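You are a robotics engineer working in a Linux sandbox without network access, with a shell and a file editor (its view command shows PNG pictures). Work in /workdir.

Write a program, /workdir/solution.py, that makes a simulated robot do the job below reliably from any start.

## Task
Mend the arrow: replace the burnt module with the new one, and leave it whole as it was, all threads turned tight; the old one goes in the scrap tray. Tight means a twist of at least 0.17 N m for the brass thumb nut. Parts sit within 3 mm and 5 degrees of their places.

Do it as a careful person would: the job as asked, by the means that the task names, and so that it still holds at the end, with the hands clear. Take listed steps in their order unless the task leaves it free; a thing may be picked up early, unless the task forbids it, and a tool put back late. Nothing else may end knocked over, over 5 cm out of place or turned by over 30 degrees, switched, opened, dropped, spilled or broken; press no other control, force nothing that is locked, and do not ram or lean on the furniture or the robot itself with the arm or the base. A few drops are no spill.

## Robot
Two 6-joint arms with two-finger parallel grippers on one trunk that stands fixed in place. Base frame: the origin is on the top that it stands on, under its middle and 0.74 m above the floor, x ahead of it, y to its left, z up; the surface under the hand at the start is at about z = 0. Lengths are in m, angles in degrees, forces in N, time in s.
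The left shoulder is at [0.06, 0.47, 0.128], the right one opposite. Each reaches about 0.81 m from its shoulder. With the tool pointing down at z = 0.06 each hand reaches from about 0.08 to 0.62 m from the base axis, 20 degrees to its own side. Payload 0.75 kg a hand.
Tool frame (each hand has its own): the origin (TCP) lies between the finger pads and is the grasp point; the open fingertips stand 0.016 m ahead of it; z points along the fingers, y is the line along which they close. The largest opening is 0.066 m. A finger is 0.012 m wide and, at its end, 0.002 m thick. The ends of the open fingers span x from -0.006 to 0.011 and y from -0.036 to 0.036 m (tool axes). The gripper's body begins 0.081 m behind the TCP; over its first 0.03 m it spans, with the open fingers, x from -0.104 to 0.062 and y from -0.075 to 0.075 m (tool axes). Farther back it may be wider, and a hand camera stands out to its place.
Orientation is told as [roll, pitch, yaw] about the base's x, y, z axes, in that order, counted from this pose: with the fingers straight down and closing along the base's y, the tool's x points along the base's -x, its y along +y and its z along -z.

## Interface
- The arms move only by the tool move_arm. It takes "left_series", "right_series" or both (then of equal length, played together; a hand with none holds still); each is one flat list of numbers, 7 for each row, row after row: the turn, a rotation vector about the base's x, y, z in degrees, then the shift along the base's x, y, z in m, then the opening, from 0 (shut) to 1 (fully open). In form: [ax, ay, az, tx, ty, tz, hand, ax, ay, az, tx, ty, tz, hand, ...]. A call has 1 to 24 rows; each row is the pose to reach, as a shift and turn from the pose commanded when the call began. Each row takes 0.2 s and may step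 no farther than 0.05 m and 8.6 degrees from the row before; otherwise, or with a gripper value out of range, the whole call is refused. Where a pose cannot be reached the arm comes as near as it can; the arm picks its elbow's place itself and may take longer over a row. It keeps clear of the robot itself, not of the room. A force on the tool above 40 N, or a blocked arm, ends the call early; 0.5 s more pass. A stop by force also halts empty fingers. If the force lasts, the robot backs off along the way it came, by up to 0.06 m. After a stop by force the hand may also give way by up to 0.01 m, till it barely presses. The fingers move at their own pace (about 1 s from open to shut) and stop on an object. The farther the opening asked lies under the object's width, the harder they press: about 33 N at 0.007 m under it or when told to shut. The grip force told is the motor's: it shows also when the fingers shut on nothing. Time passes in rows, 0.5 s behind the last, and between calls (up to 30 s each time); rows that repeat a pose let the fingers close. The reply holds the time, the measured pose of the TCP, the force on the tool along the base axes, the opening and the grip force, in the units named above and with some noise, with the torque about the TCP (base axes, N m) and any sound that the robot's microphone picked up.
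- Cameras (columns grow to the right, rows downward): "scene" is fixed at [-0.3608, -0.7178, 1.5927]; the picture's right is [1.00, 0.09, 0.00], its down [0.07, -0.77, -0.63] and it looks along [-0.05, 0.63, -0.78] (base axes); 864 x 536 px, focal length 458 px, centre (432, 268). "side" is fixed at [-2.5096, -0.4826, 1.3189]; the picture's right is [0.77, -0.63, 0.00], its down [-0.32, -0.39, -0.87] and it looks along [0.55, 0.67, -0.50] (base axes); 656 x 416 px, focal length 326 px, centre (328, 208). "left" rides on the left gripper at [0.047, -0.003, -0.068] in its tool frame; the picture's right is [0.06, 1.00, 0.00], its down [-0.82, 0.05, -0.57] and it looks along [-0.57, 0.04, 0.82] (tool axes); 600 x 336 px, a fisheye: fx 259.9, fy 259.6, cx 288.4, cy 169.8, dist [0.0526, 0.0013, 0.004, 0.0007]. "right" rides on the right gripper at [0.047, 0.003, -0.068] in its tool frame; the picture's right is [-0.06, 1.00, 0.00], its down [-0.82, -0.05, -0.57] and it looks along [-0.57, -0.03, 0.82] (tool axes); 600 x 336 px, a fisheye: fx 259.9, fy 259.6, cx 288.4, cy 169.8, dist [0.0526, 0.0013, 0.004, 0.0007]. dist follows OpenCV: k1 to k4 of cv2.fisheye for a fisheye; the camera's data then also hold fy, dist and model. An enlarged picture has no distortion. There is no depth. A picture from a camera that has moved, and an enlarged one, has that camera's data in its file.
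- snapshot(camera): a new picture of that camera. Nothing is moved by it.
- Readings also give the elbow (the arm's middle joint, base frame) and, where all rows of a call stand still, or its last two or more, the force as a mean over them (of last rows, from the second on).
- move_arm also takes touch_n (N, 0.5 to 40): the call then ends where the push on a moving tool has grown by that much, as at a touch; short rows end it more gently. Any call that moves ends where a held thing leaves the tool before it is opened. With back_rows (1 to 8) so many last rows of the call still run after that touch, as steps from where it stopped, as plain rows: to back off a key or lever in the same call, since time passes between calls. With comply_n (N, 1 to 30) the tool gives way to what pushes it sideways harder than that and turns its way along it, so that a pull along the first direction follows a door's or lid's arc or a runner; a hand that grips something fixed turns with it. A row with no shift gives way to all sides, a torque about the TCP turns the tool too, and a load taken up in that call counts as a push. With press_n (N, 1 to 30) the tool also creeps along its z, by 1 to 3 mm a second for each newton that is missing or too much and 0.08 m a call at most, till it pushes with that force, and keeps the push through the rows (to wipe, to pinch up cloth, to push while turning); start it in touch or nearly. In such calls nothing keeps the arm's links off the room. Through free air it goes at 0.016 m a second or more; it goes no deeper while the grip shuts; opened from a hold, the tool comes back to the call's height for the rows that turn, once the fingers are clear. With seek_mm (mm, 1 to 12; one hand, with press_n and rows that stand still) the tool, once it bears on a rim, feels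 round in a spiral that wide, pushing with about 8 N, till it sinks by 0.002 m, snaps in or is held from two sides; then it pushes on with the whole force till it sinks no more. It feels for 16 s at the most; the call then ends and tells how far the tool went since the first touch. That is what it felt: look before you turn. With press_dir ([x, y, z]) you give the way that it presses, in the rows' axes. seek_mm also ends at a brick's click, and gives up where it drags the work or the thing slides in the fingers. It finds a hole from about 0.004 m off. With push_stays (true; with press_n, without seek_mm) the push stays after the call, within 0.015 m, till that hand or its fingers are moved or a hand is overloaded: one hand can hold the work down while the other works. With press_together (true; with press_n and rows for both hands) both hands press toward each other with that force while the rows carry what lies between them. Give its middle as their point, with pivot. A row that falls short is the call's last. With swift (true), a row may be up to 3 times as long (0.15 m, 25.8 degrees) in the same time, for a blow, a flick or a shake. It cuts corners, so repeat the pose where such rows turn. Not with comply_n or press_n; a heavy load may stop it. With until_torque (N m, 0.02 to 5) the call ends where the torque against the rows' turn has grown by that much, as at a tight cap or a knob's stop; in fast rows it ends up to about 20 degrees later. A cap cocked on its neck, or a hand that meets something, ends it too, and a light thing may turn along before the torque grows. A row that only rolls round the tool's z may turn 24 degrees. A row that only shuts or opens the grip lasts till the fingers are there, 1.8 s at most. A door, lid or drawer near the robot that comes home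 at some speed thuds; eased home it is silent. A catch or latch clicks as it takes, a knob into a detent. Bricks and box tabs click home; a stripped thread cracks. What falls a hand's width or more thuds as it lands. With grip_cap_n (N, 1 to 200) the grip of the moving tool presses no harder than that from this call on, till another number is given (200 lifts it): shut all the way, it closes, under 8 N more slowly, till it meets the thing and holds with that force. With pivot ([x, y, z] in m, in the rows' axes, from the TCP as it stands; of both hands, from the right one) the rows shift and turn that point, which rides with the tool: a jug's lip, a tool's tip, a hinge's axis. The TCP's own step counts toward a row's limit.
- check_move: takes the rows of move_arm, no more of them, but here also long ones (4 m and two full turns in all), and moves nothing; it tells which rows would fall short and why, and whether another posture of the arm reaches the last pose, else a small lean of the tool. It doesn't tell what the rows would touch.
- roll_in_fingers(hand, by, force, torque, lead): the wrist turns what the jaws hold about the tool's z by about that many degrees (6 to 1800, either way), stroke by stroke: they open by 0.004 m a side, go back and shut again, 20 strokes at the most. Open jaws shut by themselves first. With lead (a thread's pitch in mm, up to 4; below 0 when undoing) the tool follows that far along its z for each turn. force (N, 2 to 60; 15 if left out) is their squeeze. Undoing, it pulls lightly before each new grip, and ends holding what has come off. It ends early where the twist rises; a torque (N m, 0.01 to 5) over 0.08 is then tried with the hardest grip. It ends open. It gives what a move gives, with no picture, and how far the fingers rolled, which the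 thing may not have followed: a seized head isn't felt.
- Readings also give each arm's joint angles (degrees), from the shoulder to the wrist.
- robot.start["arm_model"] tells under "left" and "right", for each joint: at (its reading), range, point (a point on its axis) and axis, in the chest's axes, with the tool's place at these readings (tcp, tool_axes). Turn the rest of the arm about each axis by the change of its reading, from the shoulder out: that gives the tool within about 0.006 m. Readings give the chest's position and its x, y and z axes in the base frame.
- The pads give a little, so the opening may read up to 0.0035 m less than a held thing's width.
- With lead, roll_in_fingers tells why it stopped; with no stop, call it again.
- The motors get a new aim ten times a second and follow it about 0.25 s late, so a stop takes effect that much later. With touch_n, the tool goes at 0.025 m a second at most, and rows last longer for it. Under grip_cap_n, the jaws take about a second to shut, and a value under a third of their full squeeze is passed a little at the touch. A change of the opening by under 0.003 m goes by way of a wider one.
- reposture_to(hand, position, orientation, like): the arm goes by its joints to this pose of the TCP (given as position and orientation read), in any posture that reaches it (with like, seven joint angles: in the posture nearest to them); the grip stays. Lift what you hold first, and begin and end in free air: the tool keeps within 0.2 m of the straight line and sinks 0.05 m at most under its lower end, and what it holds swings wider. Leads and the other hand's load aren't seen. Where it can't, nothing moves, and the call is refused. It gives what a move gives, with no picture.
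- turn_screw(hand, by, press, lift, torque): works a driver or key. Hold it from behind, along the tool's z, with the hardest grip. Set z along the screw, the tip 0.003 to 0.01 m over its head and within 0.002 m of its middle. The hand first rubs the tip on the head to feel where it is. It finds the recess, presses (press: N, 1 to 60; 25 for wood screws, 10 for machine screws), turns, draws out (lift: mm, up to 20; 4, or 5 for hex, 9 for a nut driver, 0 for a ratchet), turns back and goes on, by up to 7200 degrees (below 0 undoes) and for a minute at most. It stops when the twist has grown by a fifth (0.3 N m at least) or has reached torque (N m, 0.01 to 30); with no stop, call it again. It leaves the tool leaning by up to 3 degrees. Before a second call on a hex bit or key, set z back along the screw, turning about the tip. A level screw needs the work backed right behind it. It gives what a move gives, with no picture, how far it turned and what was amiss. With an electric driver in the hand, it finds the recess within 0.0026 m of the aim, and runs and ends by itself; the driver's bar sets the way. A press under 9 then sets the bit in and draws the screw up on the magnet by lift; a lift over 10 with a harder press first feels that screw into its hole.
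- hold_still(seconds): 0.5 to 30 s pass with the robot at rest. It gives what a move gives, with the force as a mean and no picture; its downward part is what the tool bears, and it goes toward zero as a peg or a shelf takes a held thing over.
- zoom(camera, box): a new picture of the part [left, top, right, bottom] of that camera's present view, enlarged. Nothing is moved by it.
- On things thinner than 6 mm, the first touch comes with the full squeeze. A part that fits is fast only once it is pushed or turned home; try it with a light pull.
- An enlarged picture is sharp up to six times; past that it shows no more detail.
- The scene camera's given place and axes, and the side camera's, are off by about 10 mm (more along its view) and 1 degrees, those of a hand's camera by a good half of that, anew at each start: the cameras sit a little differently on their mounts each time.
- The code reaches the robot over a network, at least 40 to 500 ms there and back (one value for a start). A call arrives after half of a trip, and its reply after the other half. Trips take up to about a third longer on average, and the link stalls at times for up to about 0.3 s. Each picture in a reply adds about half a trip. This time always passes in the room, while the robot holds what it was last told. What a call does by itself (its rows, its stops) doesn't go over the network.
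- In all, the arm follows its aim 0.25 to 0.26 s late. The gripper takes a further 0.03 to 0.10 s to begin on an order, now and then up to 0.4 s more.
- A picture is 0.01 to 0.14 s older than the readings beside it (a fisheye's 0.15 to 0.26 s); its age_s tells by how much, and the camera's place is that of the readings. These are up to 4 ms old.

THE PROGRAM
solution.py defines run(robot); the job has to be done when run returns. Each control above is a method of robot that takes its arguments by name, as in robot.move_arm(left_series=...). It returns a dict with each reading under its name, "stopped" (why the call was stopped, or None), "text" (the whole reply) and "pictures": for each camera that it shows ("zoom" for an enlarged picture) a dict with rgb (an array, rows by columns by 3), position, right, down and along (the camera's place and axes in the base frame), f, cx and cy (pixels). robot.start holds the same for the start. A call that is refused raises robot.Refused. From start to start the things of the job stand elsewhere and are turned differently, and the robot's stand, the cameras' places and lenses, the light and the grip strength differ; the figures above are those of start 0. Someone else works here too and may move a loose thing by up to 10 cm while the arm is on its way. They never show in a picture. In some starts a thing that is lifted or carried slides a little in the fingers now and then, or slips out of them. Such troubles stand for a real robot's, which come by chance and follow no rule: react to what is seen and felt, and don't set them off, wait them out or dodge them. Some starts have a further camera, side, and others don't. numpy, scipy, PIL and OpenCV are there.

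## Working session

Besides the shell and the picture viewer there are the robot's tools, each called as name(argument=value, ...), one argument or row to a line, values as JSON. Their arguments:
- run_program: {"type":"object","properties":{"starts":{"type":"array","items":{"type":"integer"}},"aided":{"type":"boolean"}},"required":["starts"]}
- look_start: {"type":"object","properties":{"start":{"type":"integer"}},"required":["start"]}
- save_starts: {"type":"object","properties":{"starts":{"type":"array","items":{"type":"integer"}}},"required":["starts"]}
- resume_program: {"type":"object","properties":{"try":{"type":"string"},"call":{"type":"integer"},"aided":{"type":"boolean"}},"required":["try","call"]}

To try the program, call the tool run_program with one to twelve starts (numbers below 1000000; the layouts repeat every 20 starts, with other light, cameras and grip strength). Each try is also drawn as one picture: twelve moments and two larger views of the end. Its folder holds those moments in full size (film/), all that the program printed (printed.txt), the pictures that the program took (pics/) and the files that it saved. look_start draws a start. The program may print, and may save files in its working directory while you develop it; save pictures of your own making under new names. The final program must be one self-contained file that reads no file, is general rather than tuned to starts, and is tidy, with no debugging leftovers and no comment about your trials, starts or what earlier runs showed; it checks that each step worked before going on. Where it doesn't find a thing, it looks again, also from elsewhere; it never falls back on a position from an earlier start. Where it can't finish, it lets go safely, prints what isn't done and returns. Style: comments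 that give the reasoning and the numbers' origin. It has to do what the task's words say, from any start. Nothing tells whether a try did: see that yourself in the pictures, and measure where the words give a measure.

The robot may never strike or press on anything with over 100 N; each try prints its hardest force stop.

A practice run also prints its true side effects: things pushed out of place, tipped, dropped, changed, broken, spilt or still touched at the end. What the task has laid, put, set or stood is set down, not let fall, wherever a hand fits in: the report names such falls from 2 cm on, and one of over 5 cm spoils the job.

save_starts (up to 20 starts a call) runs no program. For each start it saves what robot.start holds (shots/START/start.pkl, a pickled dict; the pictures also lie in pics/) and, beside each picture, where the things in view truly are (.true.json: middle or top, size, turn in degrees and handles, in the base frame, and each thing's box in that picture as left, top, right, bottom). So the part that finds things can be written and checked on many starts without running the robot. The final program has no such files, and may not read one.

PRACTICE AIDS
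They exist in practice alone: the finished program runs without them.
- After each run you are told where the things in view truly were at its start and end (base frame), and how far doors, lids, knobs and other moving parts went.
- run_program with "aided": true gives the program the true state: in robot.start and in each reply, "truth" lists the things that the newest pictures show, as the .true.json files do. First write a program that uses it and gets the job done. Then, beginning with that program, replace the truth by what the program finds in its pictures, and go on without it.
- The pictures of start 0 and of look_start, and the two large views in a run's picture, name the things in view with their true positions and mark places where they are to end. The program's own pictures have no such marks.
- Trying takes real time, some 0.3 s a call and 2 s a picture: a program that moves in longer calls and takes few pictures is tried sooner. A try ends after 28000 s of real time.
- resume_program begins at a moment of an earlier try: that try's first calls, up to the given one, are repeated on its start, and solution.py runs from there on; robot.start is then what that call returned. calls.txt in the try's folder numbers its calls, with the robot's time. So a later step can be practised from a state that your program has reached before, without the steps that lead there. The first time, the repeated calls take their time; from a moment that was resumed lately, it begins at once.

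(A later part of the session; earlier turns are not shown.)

```bash
cd /workdir/dev; sed -n 400,520p f_steps.py; cat devwrap.py
```

```text
            right.ease()
            right.move(shift(z=10 * MM) @ right.pose @ shift(z=-25 * MM))
            self.withdraw(right)
        return left

    def scrap_module(self):
        def put(arm):
            place = self.best_place(arm, inverse(arm.held), arm.width, self.tray_places(), self.boxes(self.burnt))[1]
            if place is None:
                self.put_down(arm, self.parking(self.burnt, self.tray.middle, arm.other))
                return put(self.take(self.burnt, self.tray_places, self.arms, LEANS))
            self.travel(arm, shift(z=45 * MM) @ place @ inverse(arm.held))
            planned = self.tray.pose
            if not self.see(arm.look(), self.tray):
                self.find(self.tray)
            if apart(self.tray.pose, planned) > 12 * MM:
                raise Moved('the scrap tray was moved')
            if not self.lower_onto(arm, place):
                self.find(self.burnt)
            if not self.in_tray(self.burnt.pose):
                raise Trouble('the burnt module is not in the scrap tray')

        self.bring(self.burnt, self.tray_places, put, self.arms)

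    def latched(self):
        """The socket's catch snaps as it takes a module, and pops as it lets go."""
        heard = ' '.join(self.sounds)
        return heard.rfind('snap') > heard.rfind('pop')

    def fit_module(self):
        def put(arm):
            self.sounds.clear()
            self.lower_into(arm, Board.SOCKET, 20 * MM, 5 * MM)
            for force in (10, 16):
                if not self.latched():
                    arm.press(force)
            if not self.latched() and (over := self.over_seat(arm, Board.SOCKET)) is not None and over[2] > 1.8 * MM:
                raise Trouble("the new module stands on the socket's rim")
            self.leave_seated(arm, Board.SOCKET)
            if not self.latched():      # it is then taken out again, with a fresh grasp
                raise Trouble('the new module has not snapped home')

        self.bring(self.new, lambda: [self.board.pose @ Board.SOCKET], put, [self.left])

    def fit_hood(self):
        def put(arm):
            self.lower_into(arm, Board.HOOD, 47 * MM, 7 * MM)
            arm.press(6)
            if (over := self.over_seat(arm, Board.HOOD)) is not None and over[2] > 2 * MM:
                raise Trouble('the hood has not gone all the way down')
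            self.leave_seated(arm, Board.HOOD)

        self.bring(self.hood, lambda: [self.board.pose @ Board.HOOD], put, [self.left])

    def fit_nut(self):
        free = shift(z=Nut.THREAD) @ Board.NUT

        def put(arm):
            end, start = self.stroke()
            self.lower_into(arm, free @ spin(z=yaw_of(self.nut_grasp(start) @ arm.held)), 16 * MM, 1 * MM)
            if norm(arm.held[:2, 3]) > 3 * MM or norm(arm.held[:2, 2]) > 6 * DEG:
                raise Trouble('the thumb nut has slid off the axis of the hand')
            if arm.roll(end - arm.q[5], until_torque=0.15):
                arm.roll(start - arm.q[5])
                raise Trouble('the thumb nut is cocked on the stud')
            over = self.over_seat(arm, free)
            if over is not None and (norm(over[:2]) > 2.5 * MM or over[2] > 0.3 * MM):
                raise Trouble("the thumb nut stands on the stud's end")
            self.nut.seat = shift(z=-0.8 * MM) @ free
            twist = self.screw_down(start, end)
            self.leave_seated(arm, Board.NUT)
            return twist

        def places():
            return [self.board.pose @ free @ spin(z=yaw * DEG) for yaw in range(0, 360, 45)]

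        twist = self.bring(self.nut, places, put, [self.left], (0,))
        if twist < TIGHT:
            raise Trouble(f'the fingers slip on the thumb nut at a twist of {twist:.2f} N m')

    def clear_hands(self):
        self.persist(lambda _: [self.withdraw(arm) for arm in self.arms], 3)

    def give_up(self):
        """Set down whatever the hands hold, and take them away."""
        with suppress(Trouble):
            self.recover()
        for arm in self.arms:
            with suppress(Trouble):
                if arm.load:
                    self.put_down(arm, self.parking(arm.load, arm.load.middle, arm))
            with suppress(Trouble):
                if arm.load:        # with no free place in reach, it goes down where it is
                    arm.set_down(arm.load.middle[2] - apply(self.laid_flat(arm.load, arm.load.pose), [0, 0, arm.load.size[2] / 2])[2])
                    arm.let_go()
                    arm.rise(40 * MM)
                self.withdraw(arm)


STEPS = [(Job.survey, 'finding the things'), (Job.undo_nut, 'taking off the thumb nut'), (Job.lift_hood, 'taking off the hood'),
         (Job.scrap_module, 'putting the burnt module in the scrap tray'), (Job.fit_module, 'fitting the new module'),
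         (Job.fit_hood, 'putting the hood back'), (Job.fit_nut, 'tightening the thumb nut'), (Job.clear_hands, 'clearing the hands')]


def run(robot):
    job = Job(robot)
    for done, (step, _) in enumerate(STEPS):
        try:
            step(job)
        except Trouble as trouble:
            job.give_up()
            print(f'Stopped: {trouble}. Not done:', '; '.join(words for _, words in STEPS[done:]) + '.')
            return
    print('The arrow is mended.')


# ======== dev only
import pickle as _pk, time as _tm, traceback as _tb, sys as _sys
np.set_printoptions(suppress=True,linewidth=220,precision=2)
U=np.array([1000]*3+[57.3]*3)
RESUME=None; UNTIL=99; VERBOSE=1; REPLAY=None; CHAOS=None
#CFG
class Logged:
    def __init__(s,robot):
        s._r=robot; s.start=robot.start; s.Refused=robot.Refused; s.log=[('start',{},s._pack(robot.start))]; s.views=[]; s.old=[]
        if REPLAY:
            import re
            first=int(re.search(r'\[(\d+)\] CHECKPOINT %d'%RESUME[1],open(f'/workdir/runs/{RESUME[0]}/trace.txt').read()).group(1))
            L=_pk.load(open(f'/workdir/runs/{RESUME[0]}/log.pkl','rb')); s.log=L[:first+1]; s.old=L[first+1:REPLAY+1]
    def _pack(s,r):
        o={k:v for k,v in r.items() if k!='pictures'}
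        o['pictures']={c:{k:(cv2.imencode('.png',v)[1] if k=='rgb' else v) for k,v in p.items()} for c,p in r.get('pictures',{}).items() if c not in('scene','side')}
        return o
    def __getattr__(s,n):
        f=getattr(s._r,n)
        def g(**kw):
            if s.old:
                on,ok,r=s.old.pop(0); assert on==n,(on,n)
                assert all(np.allclose(ok[k],kw[k],atol=2e-4) for k in ok if 'series' in k),'replay differs'
                r=dict(r,pictures={c:{k:(cv2.imdecode(v,1) if k=='rgb' else v) for k,v in p.items()} for c,p in r['pictures'].items()})
            else: r=f(**kw)
            s.log.append((n,kw,s._pack(r)))
            if r.get('stopped'): P('  STOP',r['stopped'])
            if r.get('heard'): P('  HEARD',r['heard'])
            return r
        return g
_R=None
import builtins as _bi
_F=None
def P(*a): _bi.print(f'[{len(_R.log)-1}]',*a,file=_F,flush=True)
def print(*a): P(*a); _bi.print(*a)
def ps(T): return 'None' if T is None else f'({T[0,3]*1000:.1f},{T[1,3]*1000:.1f},{T[2,3]*1000:.1f},y{yaw_of(T)/DEG:.1f},t{np.degrees(np.arccos(np.clip(abs(T[2,2]),0,1))):.1f})'
def _wrap(cls,name,show):
    f=getattr(cls,name)
    def g(self,*a,**k):
        t=_tm.process_time(); r=f(self,*a,**k); m=show(self,r,*a,**k); t=_tm.process_time()-t
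        if m: P(m,f'<{t:.0f}s>' if t>3 else '')
        return r
    setattr(cls,name,g)
def _fit(s,r,view,thing,guess,pivot,freedom):
    _R.views.append(dict(call=view.call,side=view.arm.side,pose=view.pose,mount=view.arm.mount,opening=view.opening,white=view.white,thing=thing.name,hooded=s.hood.seat is not None,attrs={k:v for k,v in thing.__dict__.items() if k in('in_tray',)},guess=guess,fit=r.pose,share=r.share,count=r.count,doubt=view.doubt,pivot=pivot,freedom=freedom,hiders=[(p.pose,p.size) for p in s.parts if p is not thing and p.pose is not None]))
    if r.share>.4 or VERBOSE>1: return f'  fit#{len(_R.views)-1} {thing.name} {r.share:.2f}/{r.count} {ps(r.pose)} d={gap(r.pose,guess)*U} s={np.sqrt(np.linalg.eigvalsh(r.covariance[:3,:3]).max())*1000:.1f}'
def _look(s,r,*a,**k): r.call=len(_R.log)-1; r.opening=s.opening
_wrap(Arm,'look',_look); _wrap(Bench,'fit',_fit)
_wrap(Bench,'travel',lambda s,r,arm,goal,*a,**k:f'travel {arm.side} {ps(goal@DOWN)} miss {gap(arm.pose,goal)*U} q {(arm.q/DEG).round()} sag {(arm.command-arm.q-arm.lead)/DEG}')
_wrap(Arm,'settle',lambda s,r,goal,*a,**k:f'  settle {gap(s.pose@TIPS,goal@TIPS)*U}')
_wrap(Arm,'set_down',lambda s,r,d:f'  set_down {d*1000:.1f} -> {ps(s.pose@DOWN)} F {s.force} load {ps(s.load.pose) if s.load else None}')
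_wrap(Arm,'press',lambda s,r,f,*a,**k:f'  press {s.side} {f} -> {ps(s.pose@DOWN)} F {s.force} other {s.other.force}')
_wrap(Arm,'roll',lambda s,r,f,*a,**k:f'  roll {f/DEG:.0f} -> {ps(s.pose@DOWN)} J6 {s.q[5]/DEG:.1f} lead {s.lead[5]/DEG:.2f} F {s.force} T {s.torque} op {s.opening}' if s.load else None)
_wrap(Bench,'recover',lambda s,r:f'RECOVER {truth()}')
_wrap(Bench,'calibrate',lambda s,r,S:f'calib {s.left.offset/DEG} {s.right.offset/DEG} board {ps(s.board.pose)}')
_wrap(Bench,'mount_camera',lambda s,r,arm:f'mount {arm.mount[:3,3]*1000}')
_wrap(Bench,'find',lambda s,r,t,*a,**k:f'FOUND {t.name} {ps(t.pose)} back {np.interp(t.pose[1,3],MAP_Y,s.back):.3f}')
_wrap(Bench,'see_load',lambda s,r,v:f'  held {r} {gap(inverse(DOWN)@v.arm.held,np.eye(4))[:3]*1000} tilt {np.degrees(np.arccos(abs(v.arm.held[2,2]))):.1f}')
_wrap(Job,'grip',lambda s,r,arm,t,*a,**k:f'GRIP {t.name} {arm.side} {arm.opening} {ps(arm.pose@DOWN)}')
_wrap(Job,'plan',lambda s,r,t,pl,*a,**k:f'plan {t.name} {len(pl)} places -> '+(f'{r[0].side} {ps(r[1]@DOWN)}' if r else 'None'))
_wrap(Job,'plan_pull',lambda s,r,m:f'plan_pull {ps(r[0]@DOWN)} {r[0][:3,2]} hold {ps(r[1]@TIPS@DOWN)} {r[1][:3,2]}')
_wrap(Job,'off_seat',lambda s,r,v,t,*a:f'  off_seat {t.name} {None if r is None else r*U}')
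_wrap(Job,'regrip_nut',lambda s,r,*a:f'  nut height {r*1000:.2f} board {ps(s.board.pose)}')
_wrap(Job,'over_seat',lambda s,r,arm,seat:f'  over_seat {None if r is None else r*U}')
_wrap(Job,'screw_down',lambda s,r,*a:f'TWIST {r:.2f}')
_wrap(Job,'stroke',lambda s,r:f'stroke {np.array(r)/DEG}')
_call=Arm.call; _budget={}; _STEP=None; _rng=None
def _chaos(self,control,**a):
    global _rng
    key=self.side+'_series'
    if CHAOS and control=='move_arm' and self.load and self.load.seat is None and key in a and not self.other.pressing:
        _rng=_rng or np.random.default_rng(int(_R.start['pictures']['left']['rgb'].sum())+CHAOS.get('seed',0))
        tag=(_STEP,self.load.name); rows=np.array(a[key]).reshape(-1,7); far=np.linalg.norm(rows[-1,3:6])
        if far>.012 and rows[-1,6]==0 and _budget.setdefault(tag,CHAOS['n'])>0 and _rng.random()<CHAOS['p']*(1 if far>.05 else .5):
            _budget[tag]-=1
            k=_rng.integers(min(len(rows),19)); rows=np.vstack([rows,rows[-1:].repeat(5,0)])[:k+4]; rows[k:,6]=min(1,(self.opening+.010)/.066)
            _call(self,'move_arm',**{key:rows.ravel().tolist()}); P('CHAOS drop',self.load.name,ps(self.load.pose))
            r=dict(_call(self,'move_arm',**{key:[0,0,0,0,0,0,float(rows[-1,6])]*2})); self.opening=0; r['stopped']='the held thing left the tool'; self.grip=float(rows[-1,6]); return r
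    return _call(self,control,**a)
Arm.call=_chaos
_THINGS=('board','tray','new','nut','hood','burnt')
def _state(j):
    name=lambda t: next((n for n in _THINGS if getattr(j,n) is t),None)
    return dict(job={k:v for k,v in j.__dict__.items() if k not in _THINGS+('robot','left','right','arms','parts','sounds')},things={n:{k:v for k,v in getattr(j,n).__dict__.items() if k!='hood'} for n in _THINGS},
        arms=[({k:v for k,v in a.__dict__.items() if k not in('robot','other','load','sounds')},name(a.load)) for a in j.arms])
def _restore(robot,st):
    j=_Job.__new__(_Job); j.__dict__.update(st['job']); j.robot=robot; j.sounds=[]; j.back=j.back+np.zeros(len(MAP_Y))
    for n,c in zip(_THINGS,(Board,Tray,NewModule,Nut,Hood,BurntModule)): t=c.__new__(c); t.__dict__.update(st['things'][n]); setattr(j,n,t)
    j.board.hood=j.hood
    j.parts=[j.nut,j.hood,j.burnt,j.new]; arms=[]
    for d,l in st['arms']:
        a=Arm.__new__(Arm); a.__dict__.update(d); a.robot=robot; a.sounds=j.sounds; a.load=getattr(j,l) if l else None; arms.append(a)
    j.left,j.right=j.arms=tuple(arms); j.left.other,j.right.other=j.right,j.left
    return j
def truth():
    for n,k,r in _R.log[::-1]:
        if r.get('truth'): return [(t['name'][:9],t['centre'],t['yaw'],t['tilt']) for t in r['truth'] if 'centre' in t and 'neon' not in t['name'] and 'leaf' not in t['name']]
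_Job=Job
def _mk(robot):
    return _restore(robot,_pk.load(open(f'/workdir/runs/{RESUME[0]}/step{RESUME[1]}.pkl','rb'))) if RESUME else _Job(robot)
def _step(i,f):
    def g(job):
        if RESUME and i<=RESUME[1] or i>UNTIL: return
        global _STEP; _STEP=i; P('=====',f.__name__)
        try: f(job)
        except Exception: _tb.print_exc(file=_F); raise
        _pk.dump(_state(job),open(f'step{i}.pkl','wb')); P('CHECKPOINT',i,f.__name__,truth() or '')
    return g
_run=run
def run(robot):
    global _R,STEPS,Job,_F
    _F=open('trace.txt','w')
    _R=Logged(robot); S=STEPS; STEPS=[(_step(i,f),w) for i,(f,w) in enumerate(S)]; Job=_mk
    try: _run(_R)
    finally: Job=_Job; STEPS=S; _pk.dump(_R.log,open('log.pkl','wb')); _pk.dump(_R.views,open('fits.pkl','wb'))
```

```bash
cd /workdir/dev; cat e_job.py
```

```text
# ---------------------------------------------------------------- room to move

# The gripper as boxes, measured in the side camera's pictures: from and to along the tool's x,
# a finger's thickness or half the body's width, from and to behind the fingertips.
FINGER_BOXES = [(-3, 9, 6, 0, 12), (-10, 12, 12, 12, 25), (-17, 17, 18, 25, 45), (-26, 26, 25, 45, 85)]
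BODY_BOXES = [(-20, 20, 75, 85, 112), (-32, 28, 35, 85, 140), (-40, 40, 40, 140, 230),      # rail, motor, wrist
              (25, 64, 12, 78, 102), (-116, -30, 24, 103, 145)]                             # two cameras
MAST = np.array([(0.05, 0.052), (0.06, 0.042), (0.10, 0.042), (0.11, 0.024)])       # its radius by height
SWEEP = grid([0.27], np.arange(0.36, -0.3, -0.13), [0.0])      # a picture from 0.2 m covers a strip 0.14 m wide
CRUISE = 0.06       # the tool's height on its way: fingers and load pass over all loose things, yet stay low


def gripper_boxes(pose, opening):
    boxes = [(x0, x1, way * (opening / MM + thick) / 2, thick, near, far) for x0, x1, thick, near, far in FINGER_BOXES for way in (1, -1)]
    boxes += [(x0, x1, 0, 2 * half, near, far) for x0, x1, half, near, far in BODY_BOXES]
    return [(pose @ TIPS @ shift((x0 + x1) / 2, y, -far), np.array([x1 - x0, width, far - near]))
            for x0, x1, y, width, near, far in np.array(boxes) * MM]


def box_points(pose, size):
    """Points all over a box's surface, at most 12 mm apart."""
    points = grid(*[np.linspace(-1, 1, int(length / (12 * MM)) + 2) for length in size])
    return apply(pose, (points[abs(points).max(1) > 0.999] + [0, 0, 1]) * size / 2)


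@lru_cache
def gripper_points(opening_mm):
    return np.vstack([box_points(*box) for box in gripper_boxes(np.eye(4), opening_mm * MM)])


def distance(points, boxes):
    """How far each point is from the nearest of the boxes; below zero inside one."""
    least = np.full(len(points), np.inf)
    for pose, size in boxes:
        beyond = abs(apply(inverse(pose @ shift(z=size[2] / 2)), points)) - size / 2
        least = np.minimum(least, np.linalg.norm(np.maximum(beyond, 0), axis=1) + np.minimum(beyond.max(1), 0))
    return least


class Bench:
    """What is known of the bench, and the ways of looking at it and of moving over it."""

    def __init__(self, robot):
        self.robot, self.sounds = robot, []
        self.left, self.right = self.arms = Arm(robot, 'left', self.sounds), Arm(robot, 'right', self.sounds)
        self.left.other, self.right.other = self.right, self.left
        self.nut, self.hood, self.burnt = Nut(Board.NUT), Hood(Board.HOOD), BurntModule(Board.SOCKET)
        self.board, self.tray, self.new = Board(self.hood), Tray(), NewModule()
        self.parts = [self.nut, self.hood, self.burnt, self.new]
        self.bare = np.zeros(MAP.shape[:2], bool)       # where the bare bench has been seen
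        # The leaflet leans back by 1 in 2 behind all the job's things; along MAP_Y, its foot is at least this far out.
        self.back = np.full(len(MAP_Y), 0.36)

    def boxes(self, but=None, hand=None):
        """All that is known to stand on the bench, but for one thing, and with a hand if one is named."""
        things = [thing for thing in [self.board, self.tray] + self.parts if thing.pose is not None and thing is not but]
        return [box for thing in things for box in thing.boxes()] + (gripper_boxes(hand.pose, hand.opening) if hand else [])

    def from_shoulders(self, points):
        return np.minimum(*(np.linalg.norm(points[..., :2] - arm.shoulder[:2], axis=-1) for arm in self.arms))

    def room(self, pose, opening, boxes, load=None, gain=1):
        """The least distance of a hand at that pose, and of its load (a box in the tool's frame), from bench,
        robot, leaflet and boxes. At the fingertips, which have to come near, a distance counts `gain` times."""
        points = gripper_points(round(opening / MM))
        if load:
            points = np.vstack([points, box_points(*load)])
        world = apply(pose, points)
        x, y, z = world.T
        mast, leaflet = np.hypot(x, y) - np.interp(z, *MAST.T), 0.9 * (np.interp(y, MAP_Y, self.back) + z / 2 - x)
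        free = np.min([z, mast, leaflet, self.from_shoulders(world) - 0.06, distance(world, boxes)], axis=0)
        return (free * (1 + (gain - 1) * ramp(points[:, 2], -0.03, 0.008))).min()

    def comfort(self, arm, pose, opening, boxes):
        """How well an arm can take a pose, as a length: its room, up to 22 mm, cut down near the end of
        its reach, near the stretched wrist and near the ends of the wrist's turns. Below zero it cannot."""
        q = arm.posture(pose)
        if q is None:
            return -1.0
        spare = min(q[2] - 22 * DEG, 153 * DEG - q[2], 2 * (abs(q[4]) - 8 * DEG), 110 * DEG - abs(q[3]), 2 * (170 * DEG - abs(q[5])))
        return min(22 * MM, spare / DEG * MM, self.room(pose, opening, boxes, gain=6))

    # ------------------------------------------------------------ moving

    def routes(self, arm, goal):
        """Ways to a goal as lists of stops, the low and direct ones first."""
        def raised(pose, height):
            return shift(z=max(0.0, height - pose[2, 3])) @ pose

        start = arm.pose
        for height in (CRUISE, 0.075, 0.09, 0.12, 0.16):
            yield [raised(start, height), raised(goal, height), goal]
        spots = grid([0.2, 0.26, 0.32], np.arange(-0.32, 0.33, 0.08), [0.09, 0.16])
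        detour = np.linalg.norm(spots - start[:3, 3], axis=1) + np.linalg.norm(spots - goal[:3, 3], axis=1)
        for spot in spots[np.argsort(detour)]:      # the hand turns at a spot on the way
            yield [raised(start, spot[2] - 0.02), frame(start[:3, :3], spot), frame(goal[:3, :3], spot),
                   raised(goal, spot[2] - 0.02), goal]
            yield [raised(start, spot[2] - 0.02), frame(goal[:3, :3], spot), raised(goal, spot[2] - 0.02), goal]

    def travel(self, arm, goal, opening=None):
        """Take a hand to a pose by a way that keeps it clear of everything."""
        boxes, load = self.boxes(arm.load, arm.other), arm.load and (arm.held, arm.load.size)
        widest = max(arm.opening, opening or 0)
        ends = [(pose, self.room(pose, widest, boxes, load) - 3 * MM) for pose in (arm.pose, goal)]
        wanted = (12 if arm.calibrated else 30) * MM      # free moves stray by up to 8 mm
        best, best_path = -8 * MM, None
        for stops in self.routes(arm, goal):
            path, spare = [arm.q], 0.0
            try:
                for last, stop in zip([arm.pose] + stops, stops):
                    if apart(last, stop) > 1e-6:        # a pause at each stop, or the lag would cut the corner
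                        leg = arm.line(path[-1], stop, 0.012 if load or apart(last, stop) < 0.06 else 0.03)
                        path += leg + leg[-1:] * 2
            except Unreached:
                continue
            for pose in (arm.pose_at(q) for a, b in zip(path, path[1:]) if a is not b for q in ((a + b) / 2, b)):
                needed = min(wanted, *(room + 0.3 * apart(pose, end) for end, room in ends))
                spare = min(spare, self.room(pose, widest, boxes, load) - needed)
                if spare <= best:
                    break
            if spare > best:
                best, best_path = spare, path
            if best == 0:
                break
        if best_path is None:
            raise Unreached(f'the {arm.side} hand has no clear way to {goal[:3, 3].round(3).tolist()}')
        if opening is not None:
            arm.grip = min(1.0, opening / FULL_OPENING)
        arm.follow(best_path[1:] or best_path, wait=1)

    def withdraw(self, arm):
        """Take a hand out of the way, to a place ahead of its shoulder."""
        rest = shift(0.26, 0.95 * arm.shoulder[1], 0.22) @ DOWN
        if apart(arm.pose, rest) > 0.04:
            self.travel(arm, rest, FULL_OPENING)

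    def viewpoint(self, arm, point, height, yaws=None, leans=(0, 20, 35, 45)):
        """Put a hand's camera over a point, leaning no more than its reach demands. Tells if it could."""
        heading = np.arctan2(*(arm.shoulder - point)[1::-1])
        if yaws is None:
            yaws = yaw_of(arm.pose @ DOWN) + np.array([0, 30, -30, 60, -60, 90, -90, 135, -135, 180]) * DEG
        self.withdraw(arm.other)
        poses = (leaning(point, heading, lean * DEG, yaw) @ shift(z=-height) for lean, yaw in product(leans, yaws))
        boxes = self.boxes(arm.load, arm.other)
        for pose in islice((pose for pose in poses if self.comfort(arm, pose, FULL_OPENING, boxes) > 15 * MM), 3):
            try:
                self.travel(arm, pose, None if arm.load else FULL_OPENING)
                return True
            except Unreached:
                arm.anchor()
        return False

    def look_from_above(self, point, height, arms, yaws=None):
        """A picture of a point from whichever of the arms is nearer, or None if none gets there."""
        for arm in sorted(arms, key=lambda arm: norm(point - arm.shoulder) - 0.12 * (arm is self.left)):
            if self.viewpoint(arm, point, height, yaws):
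                view = arm.look()
                if arm.calibrated and not arm.load:
                    maps, seen = from_above(view, 0.0)
                    pale = (maps[LIGHT] > 0.45) & (maps[BLUE] < 0.15) & (maps[YELLOW] < 0.12) & (maps[RED] < 0.1)
                    seen &= np.linalg.norm(MAP - view.pose[:2, 3], axis=2) < view.pose[2, 3]
                    self.bare = np.where(seen, pale, self.bare)
                return view
        return None

    def recover(self):
        """After a mishap: stop pushing, let go of what is still fast on the sign, and rise clear."""
        for arm in self.arms:
            arm.ease()
            if arm.grip == 0 and (arm.load is None or arm.load.seat is not None):
                arm.set_grip(arm.opening + SPREAD)
            if arm.pose[2, 3] < 0.075:
                arm.rise(30 * MM, 4 * MM)
            arm.anchor()
        for part in self.parts:
            if part.seat is None and part.pose is not None and all(arm.load is not part for arm in self.arms):
                part.pose = self.laid_flat(part, part.pose)

    def persist(self, action, tries):
        """Call an action, with the number of the attempt, until it gets through without trouble."""
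        for attempt in range(tries):
            try:
                if attempt:
                    self.recover()
                return action(attempt)
            except Trouble as trouble:
                if attempt == tries - 1:
                    raise
                print(f'Trying again: {trouble}.')

    # ------------------------------------------------------------ seeing

    def record(self, thing, pose):
        thing.pose = pose
        if thing is self.board:
            for part in self.parts:
                if part.seat is not None:
                    part.pose = pose @ part.seat
        # What was laid out has room behind it. A part that has rolled may touch the leaflet, which stands up to 7 degrees askew.
        far = box_points(pose, thing.size)[:, 0].max()
        laid_out = thing in (self.board, self.tray) or thing is self.new and self.nut.seat is not None
        self.back = np.maximum(self.back, far + 10 * MM if laid_out else far - 0.13 * abs(MAP_Y - pose[1, 3]))

    def laid_flat(self, thing, pose):
        """The nearest pose in which a thing lies flat on what is under it."""
        middle, floor = apply(pose, [0, 0, thing.size[2] / 2]), 0.0
        for under, height in ((self.board, Board.size[2]), (self.tray, Tray.FLOOR), (self.hood, Hood.size[2])):
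            if thing in self.parts and under is not thing and under.pose is not None:
                if (abs(apply(inverse(under.pose), middle)[:2]) < under.size[:2] / 2).all():
                    floor = max(floor, under.pose[2, 3] + height)
        up = abs(pose[2, :3]).argmax()
        axis = np.cross(pose[:3, up] * np.sign(pose[2, up]), [0, 0, 1])
        level = spin(*axis * np.arcsin(norm(axis)) / (norm(axis) + 1e-9)) @ frame(pose[:3, :3])
        return shift(*middle[:2], floor + thing.size[up] / 2) @ level @ shift(z=-thing.size[2] / 2)

    def in_tray(self, pose):
        x, y, z = apply(inverse(self.tray.pose) @ pose, [0, 0, Module.size[2] / 2])
        return abs(x) < Tray.size[0] / 2 - 10 * MM and abs(y) < Tray.size[1] / 2 - 10 * MM and z < 30 * MM

    def fit(self, view, thing, guess, pivot, freedom):
        if thing is self.burnt:
            thing.in_tray = self.in_tray(guess)
        hiders = [(part.pose, part.size) for part in self.parts if part is not thing and part.pose is not None]
        hiders = [box for box in hiders if distance(guess[None, :3, 3], [box])[0] > -3 * MM]    # not what encloses it
        hiders += gripper_boxes(view.arm.other.pose, view.arm.other.opening)
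        fit = locate([(view, thing.model)], guess, pivot, freedom, hiders)
        # A thing that is where it was expected needs less proof than one that is found anew.
        fit.likely, fit.sure = fit.share > 0.6 and fit.count > 20, fit.share > 0.7 and fit.count > thing.least
        if thing is self.burnt and norm(gap(fit.pose, self.board.pose @ Board.SOCKET)[:3]) < 15 * MM and fit.pose[2, 2] > 0.75:
            # The socket's shadows look like soot and blur the outline, so there the contacts decide.
            fit.likely = fit.sure = fit.share > 0.3 and self.board.socket_covered(view)
        return fit

    def measure(self, view, thing, guess, astray):
        """Fit a thing within some mm of a guess: lying flat or, failing that, propped up on something."""
        middle, turn = shift(z=thing.size[2] / 2), astray * MM / max(thing.size) * 2 / DEG
        pivot, level = shift(*(guess @ middle)[:3, 3]), amounts(astray, astray, 0.5, 0.2, 0.2, turn)
        fit = self.fit(view, thing, self.laid_flat(thing, guess), pivot, level)
        if thing not in self.parts or not 0.3 < fit.share < 0.85:
            return fit
        if isinstance(thing, Module):       # on its side it has nearly the same outline as on its face
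            rolled = self.fit(view, thing, self.laid_flat(thing, fit.pose @ middle @ spin(y=np.pi / 2) @ inverse(middle)), pivot, level)
            if rolled.share > max(0.8, fit.share + 0.1) and rolled.count > fit.count:
                return rolled
        if fit.share < 0.8 and distance(box_points(fit.pose, thing.size), self.boxes(thing)).min() < 6 * MM:
            propped = self.fit(view, thing, guess, pivot, amounts(astray, astray, 5, 14, 14, turn))
            if propped.share > max(0.8, fit.share + 0.15) and propped.count > fit.count:
                return propped
        return fit

    def see(self, view, thing):
        """Measure a thing anew where it was; one on its seat goes by the board. Tells if it is there."""
        thing = thing if thing.seat is None else self.board
        fit = self.measure(view, thing, thing.pose, 3)
        if fit.share < 0.75:
            wider = self.measure(view, thing, thing.pose, 10)
            fit = wider if wider.sure and wider.share > fit.share + 0.1 else fit
        if fit.likely:
            self.record(thing, fit.pose)
        return fit.likely

    def see_load(self, view):
        """Measure how a hand holds its load, which can slide and swivel between the pads."""
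        arm, doubt, view.doubt = view.arm, view.doubt, np.zeros(6)
        pads = arm.pose @ shift(z=8 * MM)
        fit = self.fit(view, arm.load, arm.load.pose, pads, amounts(1.5, 0.7, 1.5, 0.7, 2, 0.7))
        if fit.share < 0.85:
            slid = self.fit(view, arm.load, arm.load.pose, pads, amounts(6, 1, 6, 2, 12, 2))
            fit = slid if slid.share > fit.share + 0.05 and slid.count >= fit.count else fit
        view.doubt = doubt
        if fit.likely:
            arm.load.pose, arm.held = fit.pose, inverse(arm.pose) @ fit.pose
        return fit.likely

    def candidates(self, view, thing):
        """Fits of a thing wherever the picture has its colours, the best first."""
        where = (MAP[..., 0] < self.back + 0.13) & (np.linalg.norm(MAP - view.pose[:2, 3], axis=2) < 1.3 * view.pose[2, 3])
        where &= (MAP[..., 0] > 0) & (np.linalg.norm(MAP, axis=2) > 0.06) & (self.from_shoulders(MAP) > 0.13)      # not the robot itself
        fits = []
        for rest in thing.rests:
            if not any(fit.sure and fit.share > 0.85 for fit in fits):
                fits += [self.measure(view, thing, guess, 5) for guess in thing.guesses(view, where, rest)]
        return sorted((fit for fit in fits if fit.share > 0.4), key=lambda fit: -fit.share ** 2 * fit.count)

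    def find(self, thing, arms=None):
        """Look for a thing where it was last seen, then round about there, then all over the bench.
        What looks like it from afar is looked at from near by. Returns the picture that shows it."""
        places, tried = [(point, 0.2, way * 90) for way in (1, -1) for point in SWEEP], []
        near = 0.16 if thing is self.board else 0.11
        if thing.pose is not None:
            at = thing.middle * [1, 1, 0]
            around = [(at + step, 0.15, None) for step in circle(0.08, 4)]
            places = [(at, near, None), (at, 0.2, 90), (at, 0.2, -90)] + around + places
        while places:
            point, height, yaw = places.pop(0)
            yaws = None if yaw is None else (yaw + np.array([0, 30, -30, 180, 90, -90])) * DEG
            view = self.look_from_above(point, height, arms or self.arms, yaws)
            if view is None:
                continue
            if thing.pose is not None and height == near and self.see(view, thing) and thing.faced(view):
                return view
            if thing.seat is not None:
                self.find(self.board, arms)
                places = [(thing.middle * [1, 1, 0], near, yaw) for yaw in (None, 0, 180)] * (not tried)
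                tried.append(point)
                continue
            leads = []
            for fit in self.candidates(view, thing):
                middle = apply(fit.pose, [0, 0, thing.size[2] / 2]) * [1, 1, 0]
                if fit.sure and (thing is self.board or height == near and norm(middle - point) < 0.05):
                    self.record(thing, fit.pose)
                    if thing.faced(view):
                        return view
                # Each likely spot gets two close looks, from different sides because of glare.
                earlier = sum(norm(middle - spot) < 0.03 for spot in tried)
                if earlier < 3 and all(norm(middle - lead[0]) > 0.03 for lead in leads):
                    tried.append(middle)
                    leads.append((middle, near, yaw_of(view.arm.pose @ DOWN) / DEG + 120 if earlier or height == near else None))
            places = leads + places
        raise Trouble(f'the {thing.name} is nowhere to be seen')

    # ------------------------------------------------------------ calibration

    def calibrate(self, sightings):
        """Fit the joints' zero errors, and the board's place, to sightings of the board lying level."""
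        board = self.laid_flat(self.board, self.board.pose)

        def misses(x):
            level, offsets, rows = board @ flat(*x[12:]), dict(zip(self.arms, (x[:6], x[6:12]))), []
            for view, seen, sigma in sightings:
                camera = view.arm.kinematics(view.q + offsets[view.arm])[0] @ view.arm.mount
                rows.append(gap(inverse(level) @ camera @ seen, np.eye(4)) / sigma)
            # The wrist's joints are read some degrees wrong, the big joints less.
            return np.r_[np.concatenate(rows), x[:12] / np.tile([3, 3.6, 3.6, 9, 9, 9], 2) / DEG, x[12:] / [0.1, 0.1, 1]]

        x = least_squares(misses, np.r_[self.left.offset, self.right.offset, 0, 0, 0], loss='soft_l1', x_scale=0.01).x
        self.left.offset, self.right.offset = x[:6], x[6:12]
        self.record(self.board, board @ flat(*x[12:]))

    def mount_camera(self, arm):
        """Measure where a camera sits on its hand, from the fingers in its pictures."""
        pictures, told = [(View(self.robot.start['pictures'][arm.side]), self.robot.start[arm.side + '_opening'])], arm.mount
        for point in sorted(SWEEP, key=lambda point: abs(point[1] - 0.4 * arm.shoulder[1]))[:3]:
            if self.viewpoint(arm, point, 0.2):
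                pictures = [(arm.look(), arm.opening), (arm.look([135, 30, 465, 336]), arm.opening)] + pictures[-1:]
                arm.mount, fit = find_mount(pictures, told)
                if fit.share > 0.6:
                    return
        raise Trouble(f'the {arm.side} camera does not show its fingers clearly')

    def calibrate_arm(self, arm, sightings):
        """Sight the board from several postures: (place along it, height, lean, turn against it)."""
        self.mount_camera(arm)
        whites = []
        for x, height, lean, turn in ((0.02, 0.16, 10, 90), (0.075, 0.11, 0, -90), (-0.02, 0.11, 25, 45), (0.06, 0.1, 30, 135),
                                      (0.05, 0.13, 15, 0), (0.0, 0.15, 20, -45), (0.06, 0.12, 10, 90), (0.03, 0.14, 25, -135)):
            if self.board.pose is None:
                self.find(self.board, [arm])
            yaws = yaw_of(self.board.pose) + (turn + np.array([0, 180, 30, -30])) * DEG
            if not self.viewpoint(arm, apply(self.board.pose, [x, 0, 0]), height, yaws, (lean, 35, 45)):
                continue
            view = arm.look()
            view.doubt = amounts(4, 4, 4, 1, 1, 1) if whites else view.doubt
            fit = self.measure(view, self.board, self.board.pose, 2)
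            if not fit.sure:
                fit = next(iter(self.candidates(view, self.board)), fit)
                if fit.sure and norm(gap(fit.pose, self.board.pose)[:2]) > (0.015 if whites else 0.045):
                    raise Moved('the sign was moved')
            if fit.sure:
                sigma = np.hypot(np.sqrt(np.diag(fit.covariance)), amounts(0.5, 0.5, 0.5, 0.15, 0.15, 0.15))
                sightings.append((view, inverse(view.pose) @ fit.pose, sigma))
                whites.append(view.white)
                self.calibrate(sightings)
            if len(whites) == 4:
                arm.white, arm.calibrated = np.median(whites, axis=0), True
                return
        raise Trouble(f'the {arm.side} camera does not show the sign clearly')

    def survey(self):
        def measure_arms(_):
            sightings, self.board.pose = [], None
            self.withdraw(self.right)
            for arm in self.arms:
                self.calibrate_arm(arm, sightings)

        def find_things(_):
            views = [self.look_from_above(point, 0.2, self.arms, np.array([90, -90, 60, -60]) * DEG) for point in SWEEP[::-1]]
            for thing in (self.tray, self.new):
                fits = [fit for view in views if view for fit in self.candidates(view, thing)[:1]]
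                if fits:
                    thing.pose = max(fits, key=lambda fit: fit.share ** 4 * fit.count).pose
                self.find(thing)

        self.persist(measure_arms, 4)
        self.persist(find_things, 3)
```

```bash
cd /workdir/dev; cat c_things.py
```

```text
# ---------------------------------------------------------------- the things

CELL = 2 * MM                               # of the maps of the bench
MAP_X = np.arange(-0.06, 0.62, CELL)        # all of the bench that the hands can work on
MAP_Y = np.arange(-0.50, 0.50, CELL)
MAP = grid(MAP_X, MAP_Y).reshape(len(MAP_X), len(MAP_Y), 2)


def from_above(view, height):
    """The picture's channels on a level plane, as maps over MAP_X and MAP_Y, and where it shows it."""
    pixels = view.pixels(grid(MAP_X, MAP_Y, [height])).reshape(len(MAP_X), len(MAP_Y), 2)
    return [cv2.remap(c, pixels.astype(np.float32), None, cv2.INTER_LINEAR) for c in view.channels], view.shows(pixels)


def oblong(width, length, x=0.0, y=0.0):
    return np.array([(-1, -1), (1, -1), (1, 1), (-1, 1)]) * [width / 2, length / 2] + [x, y]


def patch(size):
    """The pattern of a plain patch with other colours round it, as weighted polygons."""
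    return [(oblong(*size[:2] + 30 * MM), -0.25), (oblong(*size[:2] + 6 * MM), 0), (oblong(*size[:2]), 1)]


def matches(layers, yaws, count):
    """The best places and turns for a pattern. layers: pairs of a map and the polygons sought in it."""
    half = int(max(np.linalg.norm(corners, axis=1).max() for _, shapes in layers for corners, _ in shapes) / CELL) + 1
    best = np.full(layers[0][0].shape, -np.inf, np.float32)
    turn = np.zeros_like(best)
    for yaw in yaws:
        score = 0
        for values, shapes in layers:
            tile = np.zeros((2 * half + 1,) * 2, np.float32)
            for corners, weight in shapes:
                cells = apply(spin(z=yaw), np.pad(corners, ((0, 0), (0, 1))))[:, 1::-1] / CELL + half
                cv2.fillPoly(tile, [np.round(cells * 16).astype(np.int32)], float(weight), shift=4)
            score = score + cv2.filter2D(values, -1, tile / np.maximum(tile, 0).sum(), borderType=cv2.BORDER_CONSTANT)
        turn[score > best] = yaw
        best = np.maximum(best, score)
    found = []
    while len(found) < count and best.max() / len(layers) > 0.15:
        i, j = np.unravel_index(best.argmax(), best.shape)
        found.append(flat(MAP_X[i], MAP_Y[j], turn[i, j]))
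        cv2.circle(best, (int(j), int(i)), half * 2 // 3, -np.inf, -1)
    return found


def turned_over(size):
    return shift(z=size[2]) @ spin(y=np.pi)


class Thing:
    """A part of the job. Its frame has its origin in the middle of its underside. `pose` is where it
    was last seen, and `seat` its place on the board while it sits there. All sizes were measured
    by fitting these models to pictures from several sides."""

    rests = [np.eye(4)]                 # the ways in which it can lie
    yaws = np.arange(0, 180, 10) * DEG  # the turns in which its pattern is sought
    least = 28                          # so many points of its outline have to be seen
    round, squeeze = False, 200         # if it may be gripped from any side; the grip's limit in N

    def __init__(self, seat=None):
        self.seat, self.pose = seat, None

    @property
    def middle(self):
        return apply(self.pose, [0, 0, self.size[2] / 2])

    @property
    def upright(self):
        return self.pose[2, 2] > 0.75

    @property
    def top(self):
        """The way out of the face that is uppermost, in its own frame."""
        up = abs(self.pose[2, :3]).argmax()
        return np.eye(3)[up] * np.sign(self.pose[2, up])

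    def boxes(self):
        return [(self.pose, self.size)]

    def grasps(self, leans):
        """Tool poses in its frame, each with the width that it grips and a cost (a length)."""
        up, across = abs(self.top).argmax(), [i for i in range(3) if not self.top[i]]
        # The fingertips end 9 mm under its top, and well under the middle of what is round. They sink by
        # up to 3 mm as they grip, and even then have to stay over the socket's frame, which is 5 mm high.
        depth = 5 * MM if self.round else min(self.size[up] - 9 * MM, 12 * MM)
        x = np.eye(3)[across[0]]
        base = frame(np.c_[x, np.cross(self.top, x), self.top], [0, 0, self.size[2] / 2] - self.top * self.size / 2)
        for lean, turn in product(leans, range(0, 360, 45 if self.round and up == 2 else 90)):
            width = self.size[across[turn % 180 == 0]]
            hand = spin(z=turn * DEG) @ spin(y=lean * DEG) @ DOWN
            pad, *corners = apply(hand, np.array([(0, 0, 9), (-3, 0, 16), (9, 0, 16)]) * MM)
            if width < 56 * MM:
                hand = base @ shift(-pad[0], -pad[1], depth - min(corner[2] for corner in corners)) @ hand
                yield hand, width, abs(lean) * 0.25 * MM + 0.2 * (width - min(self.size[across]))

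    def guesses(self, view, where, rest):
        """Its poses, lying that way, where its colours and shape show in the picture, within the map `where`."""
        size = abs(rest[:3, :3] @ self.size)
        maps, seen = from_above(view, 0.7 * max(size[2], 0.024))
        layers = [(tint * (seen & where), shapes) for tint, shapes in self.pattern(maps, size)]
        return [place @ shift(z=size[2] / 2) @ rest @ shift(z=-self.size[2] / 2) for place in matches(layers, self.yaws, 2)]

    def shows_top(self, view, pose, cosine):
        """If, at that pose, its top would face the camera at least so squarely."""
        eye = apply(inverse(pose), view.pose[:3, 3]) - [0, 0, self.size[2]]
        return eye[2] > cosine * norm(eye)

    def faced(self, view):
        """Set the pose the right way round where the outline leaves that open. Tells if it could."""
        return True


class Board(Thing):
    """Its x runs from the arrow to the hood; the parts sit on it with the same axes."""

    name, size, yaws = 'sign', np.array([240, 132, 12]) * MM, np.arange(0, 360, 8) * DEG
    least = 55
    SOCKET, HOOD, NUT = shift(75 * MM, 15 * MM, 12 * MM), shift(75 * MM, 0, 12 * MM), shift(75 * MM, -25 * MM, 40 * MM)
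    # The arrow's strokes: 8.4 mm wide and 16 mm high, with a half-round top.
    STROKES = np.array([[(-68, 18.1), (12, 18.1)], [(-68, -18.1), (12, -18.1)],
                        [(-112.6, 0), (-64.1, 47)], [(-112.6, 0), (-64.1, -47)]]) * MM

    def __init__(self, hood):
        super().__init__()
        self.hood = hood

    def boxes(self):
        """The plate, the socket's frame, the stud and the strokes."""
        boxes = [(np.eye(4), self.size), (self.SOCKET, np.array([31, 53, 5]) * MM),
                 (shift(*self.NUT[:2, 3]), np.array([6, 6, 47]) * MM)]
        boxes += [(flat(*(a + b) / 2, np.arctan2(*(b - a)[::-1])), np.array([norm(b - a) + 6 * MM, 9 * MM, 28 * MM]))
                  for a, b in self.STROKES]
        return [(self.pose @ pose, size) for pose, size in boxes]

    def model(self, eye):
        up, bars = np.array([0, 0, 1.0]), []
        for a, b in np.pad(self.STROKES, ((0, 0), (0, 0), (0, 1))):
            along = (b - a) / norm(b - a)
            section = [(np.cross(up, along) * 4.2 * np.cos(t) + up * z) * MM
                       for t in np.linspace(0, np.pi, 9) for z in (12, 24.1 + 4.2 * np.sin(t))]
            bars.append(bar_outline(eye, a + along * 12 * MM, b - along * 5 * MM, section, (YELLOW, -1, 0.15), 3 * MM))
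        for out in np.array([(1, 0, 0), (-1, 0, 0), (0, 1, 0), (0, -1, 0)]):
            inner, half = abs(out) @ [12.4, 23.4, 0], np.cross(up, out) * (abs(out) @ [21, 10, 0]) * MM
            section = [(out * (inner + x) + up * z) * MM for x, z in ((0, 0), (3.1, 0), (3.1, 5), (2, 5), (0, 3.5))]
            bars.append(bar_outline(eye, self.SOCKET[:3, 3] - half, self.SOCKET[:3, 3] + half, section, (LIGHT, -1, 0.15), 3 * MM))
        bars = np.vstack(bars)
        plate = np.vstack([rounded(*self.size[:2], 12 * MM, z) for z in (0, self.size[2])])
        rows = [outline(eye, plate, (LIGHT, 1, 0.13), 200), bars[bars[:, 2] > 14 * MM]]      # the feet lie in shadow
        if self.hood.seat is not None and norm(eye - self.NUT[:3, 3]) < 0.15:
            # From near by, the plate may show two parallel sides and no more; the hood fixes the rest.
            rows.append(self.hood.model(eye - self.HOOD[:3, 3]) + np.pad(self.HOOD[:3, 3], (0, 9)))
        return np.vstack(rows)

    def pattern(self, maps, size):
        strokes = [(np.array([a + side, b + side, b - side, a - side]), 1) for a, b in self.STROKES
                   for side in [(b - a)[::-1] * [-1, 1] / norm(b - a) * 6 * MM]]
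        plate = oblong(*size[:2])
        return [(cv2.GaussianBlur(ramp(maps[YELLOW], 0.12, 0.3), (0, 0), 1.5), [(plate, -0.15)] + strokes),
                (ramp(maps[LIGHT], 0.9, 0.6) - 0.5, [(plate * 1.25, -1), (plate, 1)])]

    def socket_covered(self, view):
        """If something hides one of the two brass contacts on the socket's floor."""
        spots = apply(self.pose @ self.SOCKET, grid([0], [-14 * MM, 14 * MM], [0])[:, None] + circle(2 * MM, 8))
        return view.sample(YELLOW, view.pixels(spots)).max(1).min() < 0.12


class Tray(Thing):
    name, size, least, FLOOR = 'scrap tray', np.array([110, 90, 24]) * MM, 55, 4 * MM

    def boxes(self):
        """Its floor and its four walls."""
        boxes = [(self.pose, np.r_[self.size[:2], self.FLOOR])]
        for i, way in product((0, 1), (1, -1)):
            wall = np.where(np.arange(3) == i, 8 * MM, self.size)
            boxes.append((self.pose @ shift(*(self.size - wall) / 2 * way), wall))
        return boxes

    def model(self, eye):
        corners = [rounded(*self.size[:2] - narrower * MM, 10 * MM, z * MM) for narrower, z in ((5, 0), (0, 21.5), (0, 24))]
        return outline(eye, np.vstack(corners), (RED, -1, 0.1), 120)

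    def pattern(self, maps, size):
        return [(ramp(maps[RED], 0.1, 0.2), patch(size))]


class Hood(Thing):
    name, size, yaws = 'hood', np.array([48, 92, 28]) * MM, np.arange(0, 360, 10) * DEG
    least, squeeze = 60, 20         # it is hollow, so it is gripped lightly

    def model(self, eye):
        """Its top: the rim, the hole for the stud and the six slits. The top is bluer than the bench
        and lighter than the board, so the rim is sought in both channels."""
        top = self.size[2]
        rows = [outline(eye, rounded(*self.size[:2], 0.1 * MM, top, 2), look, 50) for look in ((LIGHT, 0, 0.08), (BLUE, -1, 0.04))]
        rows.append(ring([0, -25 * MM, top], 4.2 * MM, (LIGHT, 1, 0.15), 16))
        for y in (3.35 + 6 * np.arange(6)) * MM:
            for way in (1, -1):
                rows.append(edge([-12 * MM, y + way * MM, top], [12 * MM, y + way * MM, top], (0, way, 0), (LIGHT, 1, 0.15), 8 * MM))
        return np.vstack(rows)

    def pattern(self, maps, size):
        slits = cv2.morphologyEx(maps[LIGHT], cv2.MORPH_BLACKHAT, np.ones((3, 3)))
        return [(ramp(maps[BLUE], 0.02, 0.08) * ramp(maps[LIGHT], 0.45, 0.65), patch(size)),
                (ramp(slits, 0.05, 0.15), [(oblong(*size[:2] - 8 * MM), -0.5), (oblong(28 * MM, 32 * MM, 0, 18 * MM), 1)])]


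class Nut(Thing):
    name, size, rests = 'thumb nut', np.array([24.6, 24.6, 14]) * MM, [np.eye(4), spin(y=np.pi / 2)]
    round, PITCH, THREAD = True, 1 * MM, 6.2 * MM       # it comes off the stud after rising that far

    def model(self, eye):
        """Its outline and the rim of its near face. The far end mirrors what it lies on, so it counts less."""
        corners = [circle(r * MM, 32) + [0, 0, z * MM] for r, z in ((11.4, 0), (12.2, 0.8), (12.2, 13.2), (11.4, 14))]
        near = self.size[2] * (eye[2] > self.size[2] / 2)
        rows = outline(eye, np.vstack(corners), (YELLOW, -1, 0.1), 60)
        rows = rows[(abs(rows[:, 2] - near) < 10 * MM) | (np.arange(len(rows)) % 3 == 0)]
        return np.vstack([rows, ring([0, 0, near], 11.55 * MM, (LIGHT, 0, 0.04), 36)])

    def pattern(self, maps, size):
        return [(ramp(maps[YELLOW], 0.1, 0.2) * ramp(maps[RED], 0.0, 0.05), patch(size))]

    def faced(self, view):
        """It is a cap nut: only its underside has a hole, which is a third as light as the brass
        round it. Where no face shows, or glare hides the hole, the pose stays as it is."""
        over, spots = turned_over(self.size), grid(*[np.linspace(-2, 2, 9) * MM] * 2, [self.size[2]])
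        for pose in (self.pose, self.pose @ over):
            inner, outer = (view.pixels(apply(pose, spots[:, None] + circle(radius * MM, 12))) for radius in (1.8, 5))
            if self.shows_top(view, pose, 0.6) and view.shows(outer).all():
                hole, brass = view.sample(LIGHT, inner), view.sample(LIGHT, outer)
                if np.percentile(hole / np.maximum(brass, 0.05), 80, axis=1).min() < 0.5:
                    self.pose = pose @ over
                elif np.percentile(brass, 10) < 0.8:
                    self.pose = pose
        return True


class Module(Thing):
    size, rests = np.array([24, 46, 19]) * MM, [np.eye(4), spin(y=np.pi / 2), spin(x=np.pi / 2)]

    @property
    def corners(self):
        width, length, height = self.size
        return np.vstack([rounded(width - 2 * inset, length - 2 * inset, 1.4 * MM - inset, z, 3)
                          for inset, rise in np.array([(1.4, 0), (0.4, 0.4), (0, 1.4)]) * MM for z in (rise, height - rise)])


class BurntModule(Module):
    name, in_tray = 'burnt module', False
    least = 42          # a shadow beside the hood has half of its outline

    def model(self, eye):
        return outline(eye, self.corners, (RED, 1, 0.06) if self.in_tray else (SOOT, -1, 0.15))

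    def pattern(self, maps, size):
        return [(maps[SOOT], patch(size))]


class NewModule(Module):
    name = 'new module'
    # "12 V" over "2 A", as strokes on its top (mm). The print reads upright from the module's -y end.
    PRINT = [[(-9.2, 7.7), (-7.3, 8.7), (-7.3, 2.9), (-9.3, 2.9), (-5.3, 2.9)], [(3.3, 8.8), (6.2, 2.7), (9, 8.8)],
             [(-4, 7.5), (-2.2, 8.6), (-0.5, 7.2), (-4, 2.9), (0, 2.9)], [(1, -7.5), (3.6, -1.3), (6.2, -7.5)],
             [(-6.6, -2.6), (-4.8, -1.5), (-3.1, -2.9), (-6.6, -7.2), (-2.6, -7.2)], [(2, -5.4), (5.2, -5.4)]]

    def model(self, eye):
        """Its outline. A side seen at a grazing angle is dull, so there the rim of the near face stands in."""
        corners, middle = self.corners, [0, 0, self.size[2] / 2]
        axis = (abs(eye - middle) - self.size / 2).argmax()
        near = corners[(eye - middle)[axis] * (corners - middle)[:, axis] > 0]
        rim, whole = (outline(eye, points, (BLUE, -1, 0.06)) for points in (near, corners))
        a, b = ((rows[:, :3] - eye) / np.linalg.norm(rows[:, :3] - eye, axis=1, keepdims=True) for rows in (rim, whole))
        close = a @ b.T > np.cos(0.03)
        return np.vstack([rim[close.any(1)], whole[~close.any(0)]])

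    def pattern(self, maps, size):
        return [(ramp(maps[BLUE], 0.15, 0.3), patch(size))]

    def faced(self, view):
        """The print on its top tells which way round it is."""
        scale, reach = 3 / MM, np.array([11.5, 11.5]) * MM
        ink = np.zeros((np.round(2 * reach * scale) + 1).astype(int), np.float32)
        for stroke in self.PRINT:
            cv2.polylines(ink, [np.round((np.array(stroke)[:, ::-1] * MM + reach) * scale).astype(np.int32)], False, 1.0, 3)
        ink = cv2.GaussianBlur(ink, (0, 0), 1.2)[3:-3, 3:-3]
        points = grid(*[np.linspace(-r, r, n + 6) for r, n in zip(reach, ink.shape)], [self.size[2]])
        over = turned_over(self.size)
        for pose in (self.pose, self.pose @ over):
            pixels = view.pixels(apply(pose, points))
            if not self.shows_top(view, pose, 0.4) or view.shows(pixels).mean() < 0.8:
                continue
            blue = view.sample(BLUE, pixels).reshape(np.add(ink.shape, 6))
            pale = cv2.morphologyEx(blue, cv2.MORPH_BLACKHAT, np.ones((13, 13)))
            scores = [cv2.matchTemplate(pale, np.ascontiguousarray(ink[::way, ::way]), cv2.TM_CCOEFF_NORMED).max() for way in (1, -1)]
            if max(scores) > 0.45 and abs(scores[0] - scores[1]) > 0.12:
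                self.pose = pose @ spin(z=np.pi * np.argmax(scores))
                return True
            if np.percentile(blue, 5) > 0.15 and np.percentile(pale, 95) < 0.04:        # plain blue, and no glare
                self.pose = pose @ over
                return True
        return abs(self.pose[2, 2]) < 0.5       # on its side, it is tipped over and looked at again anyway
```

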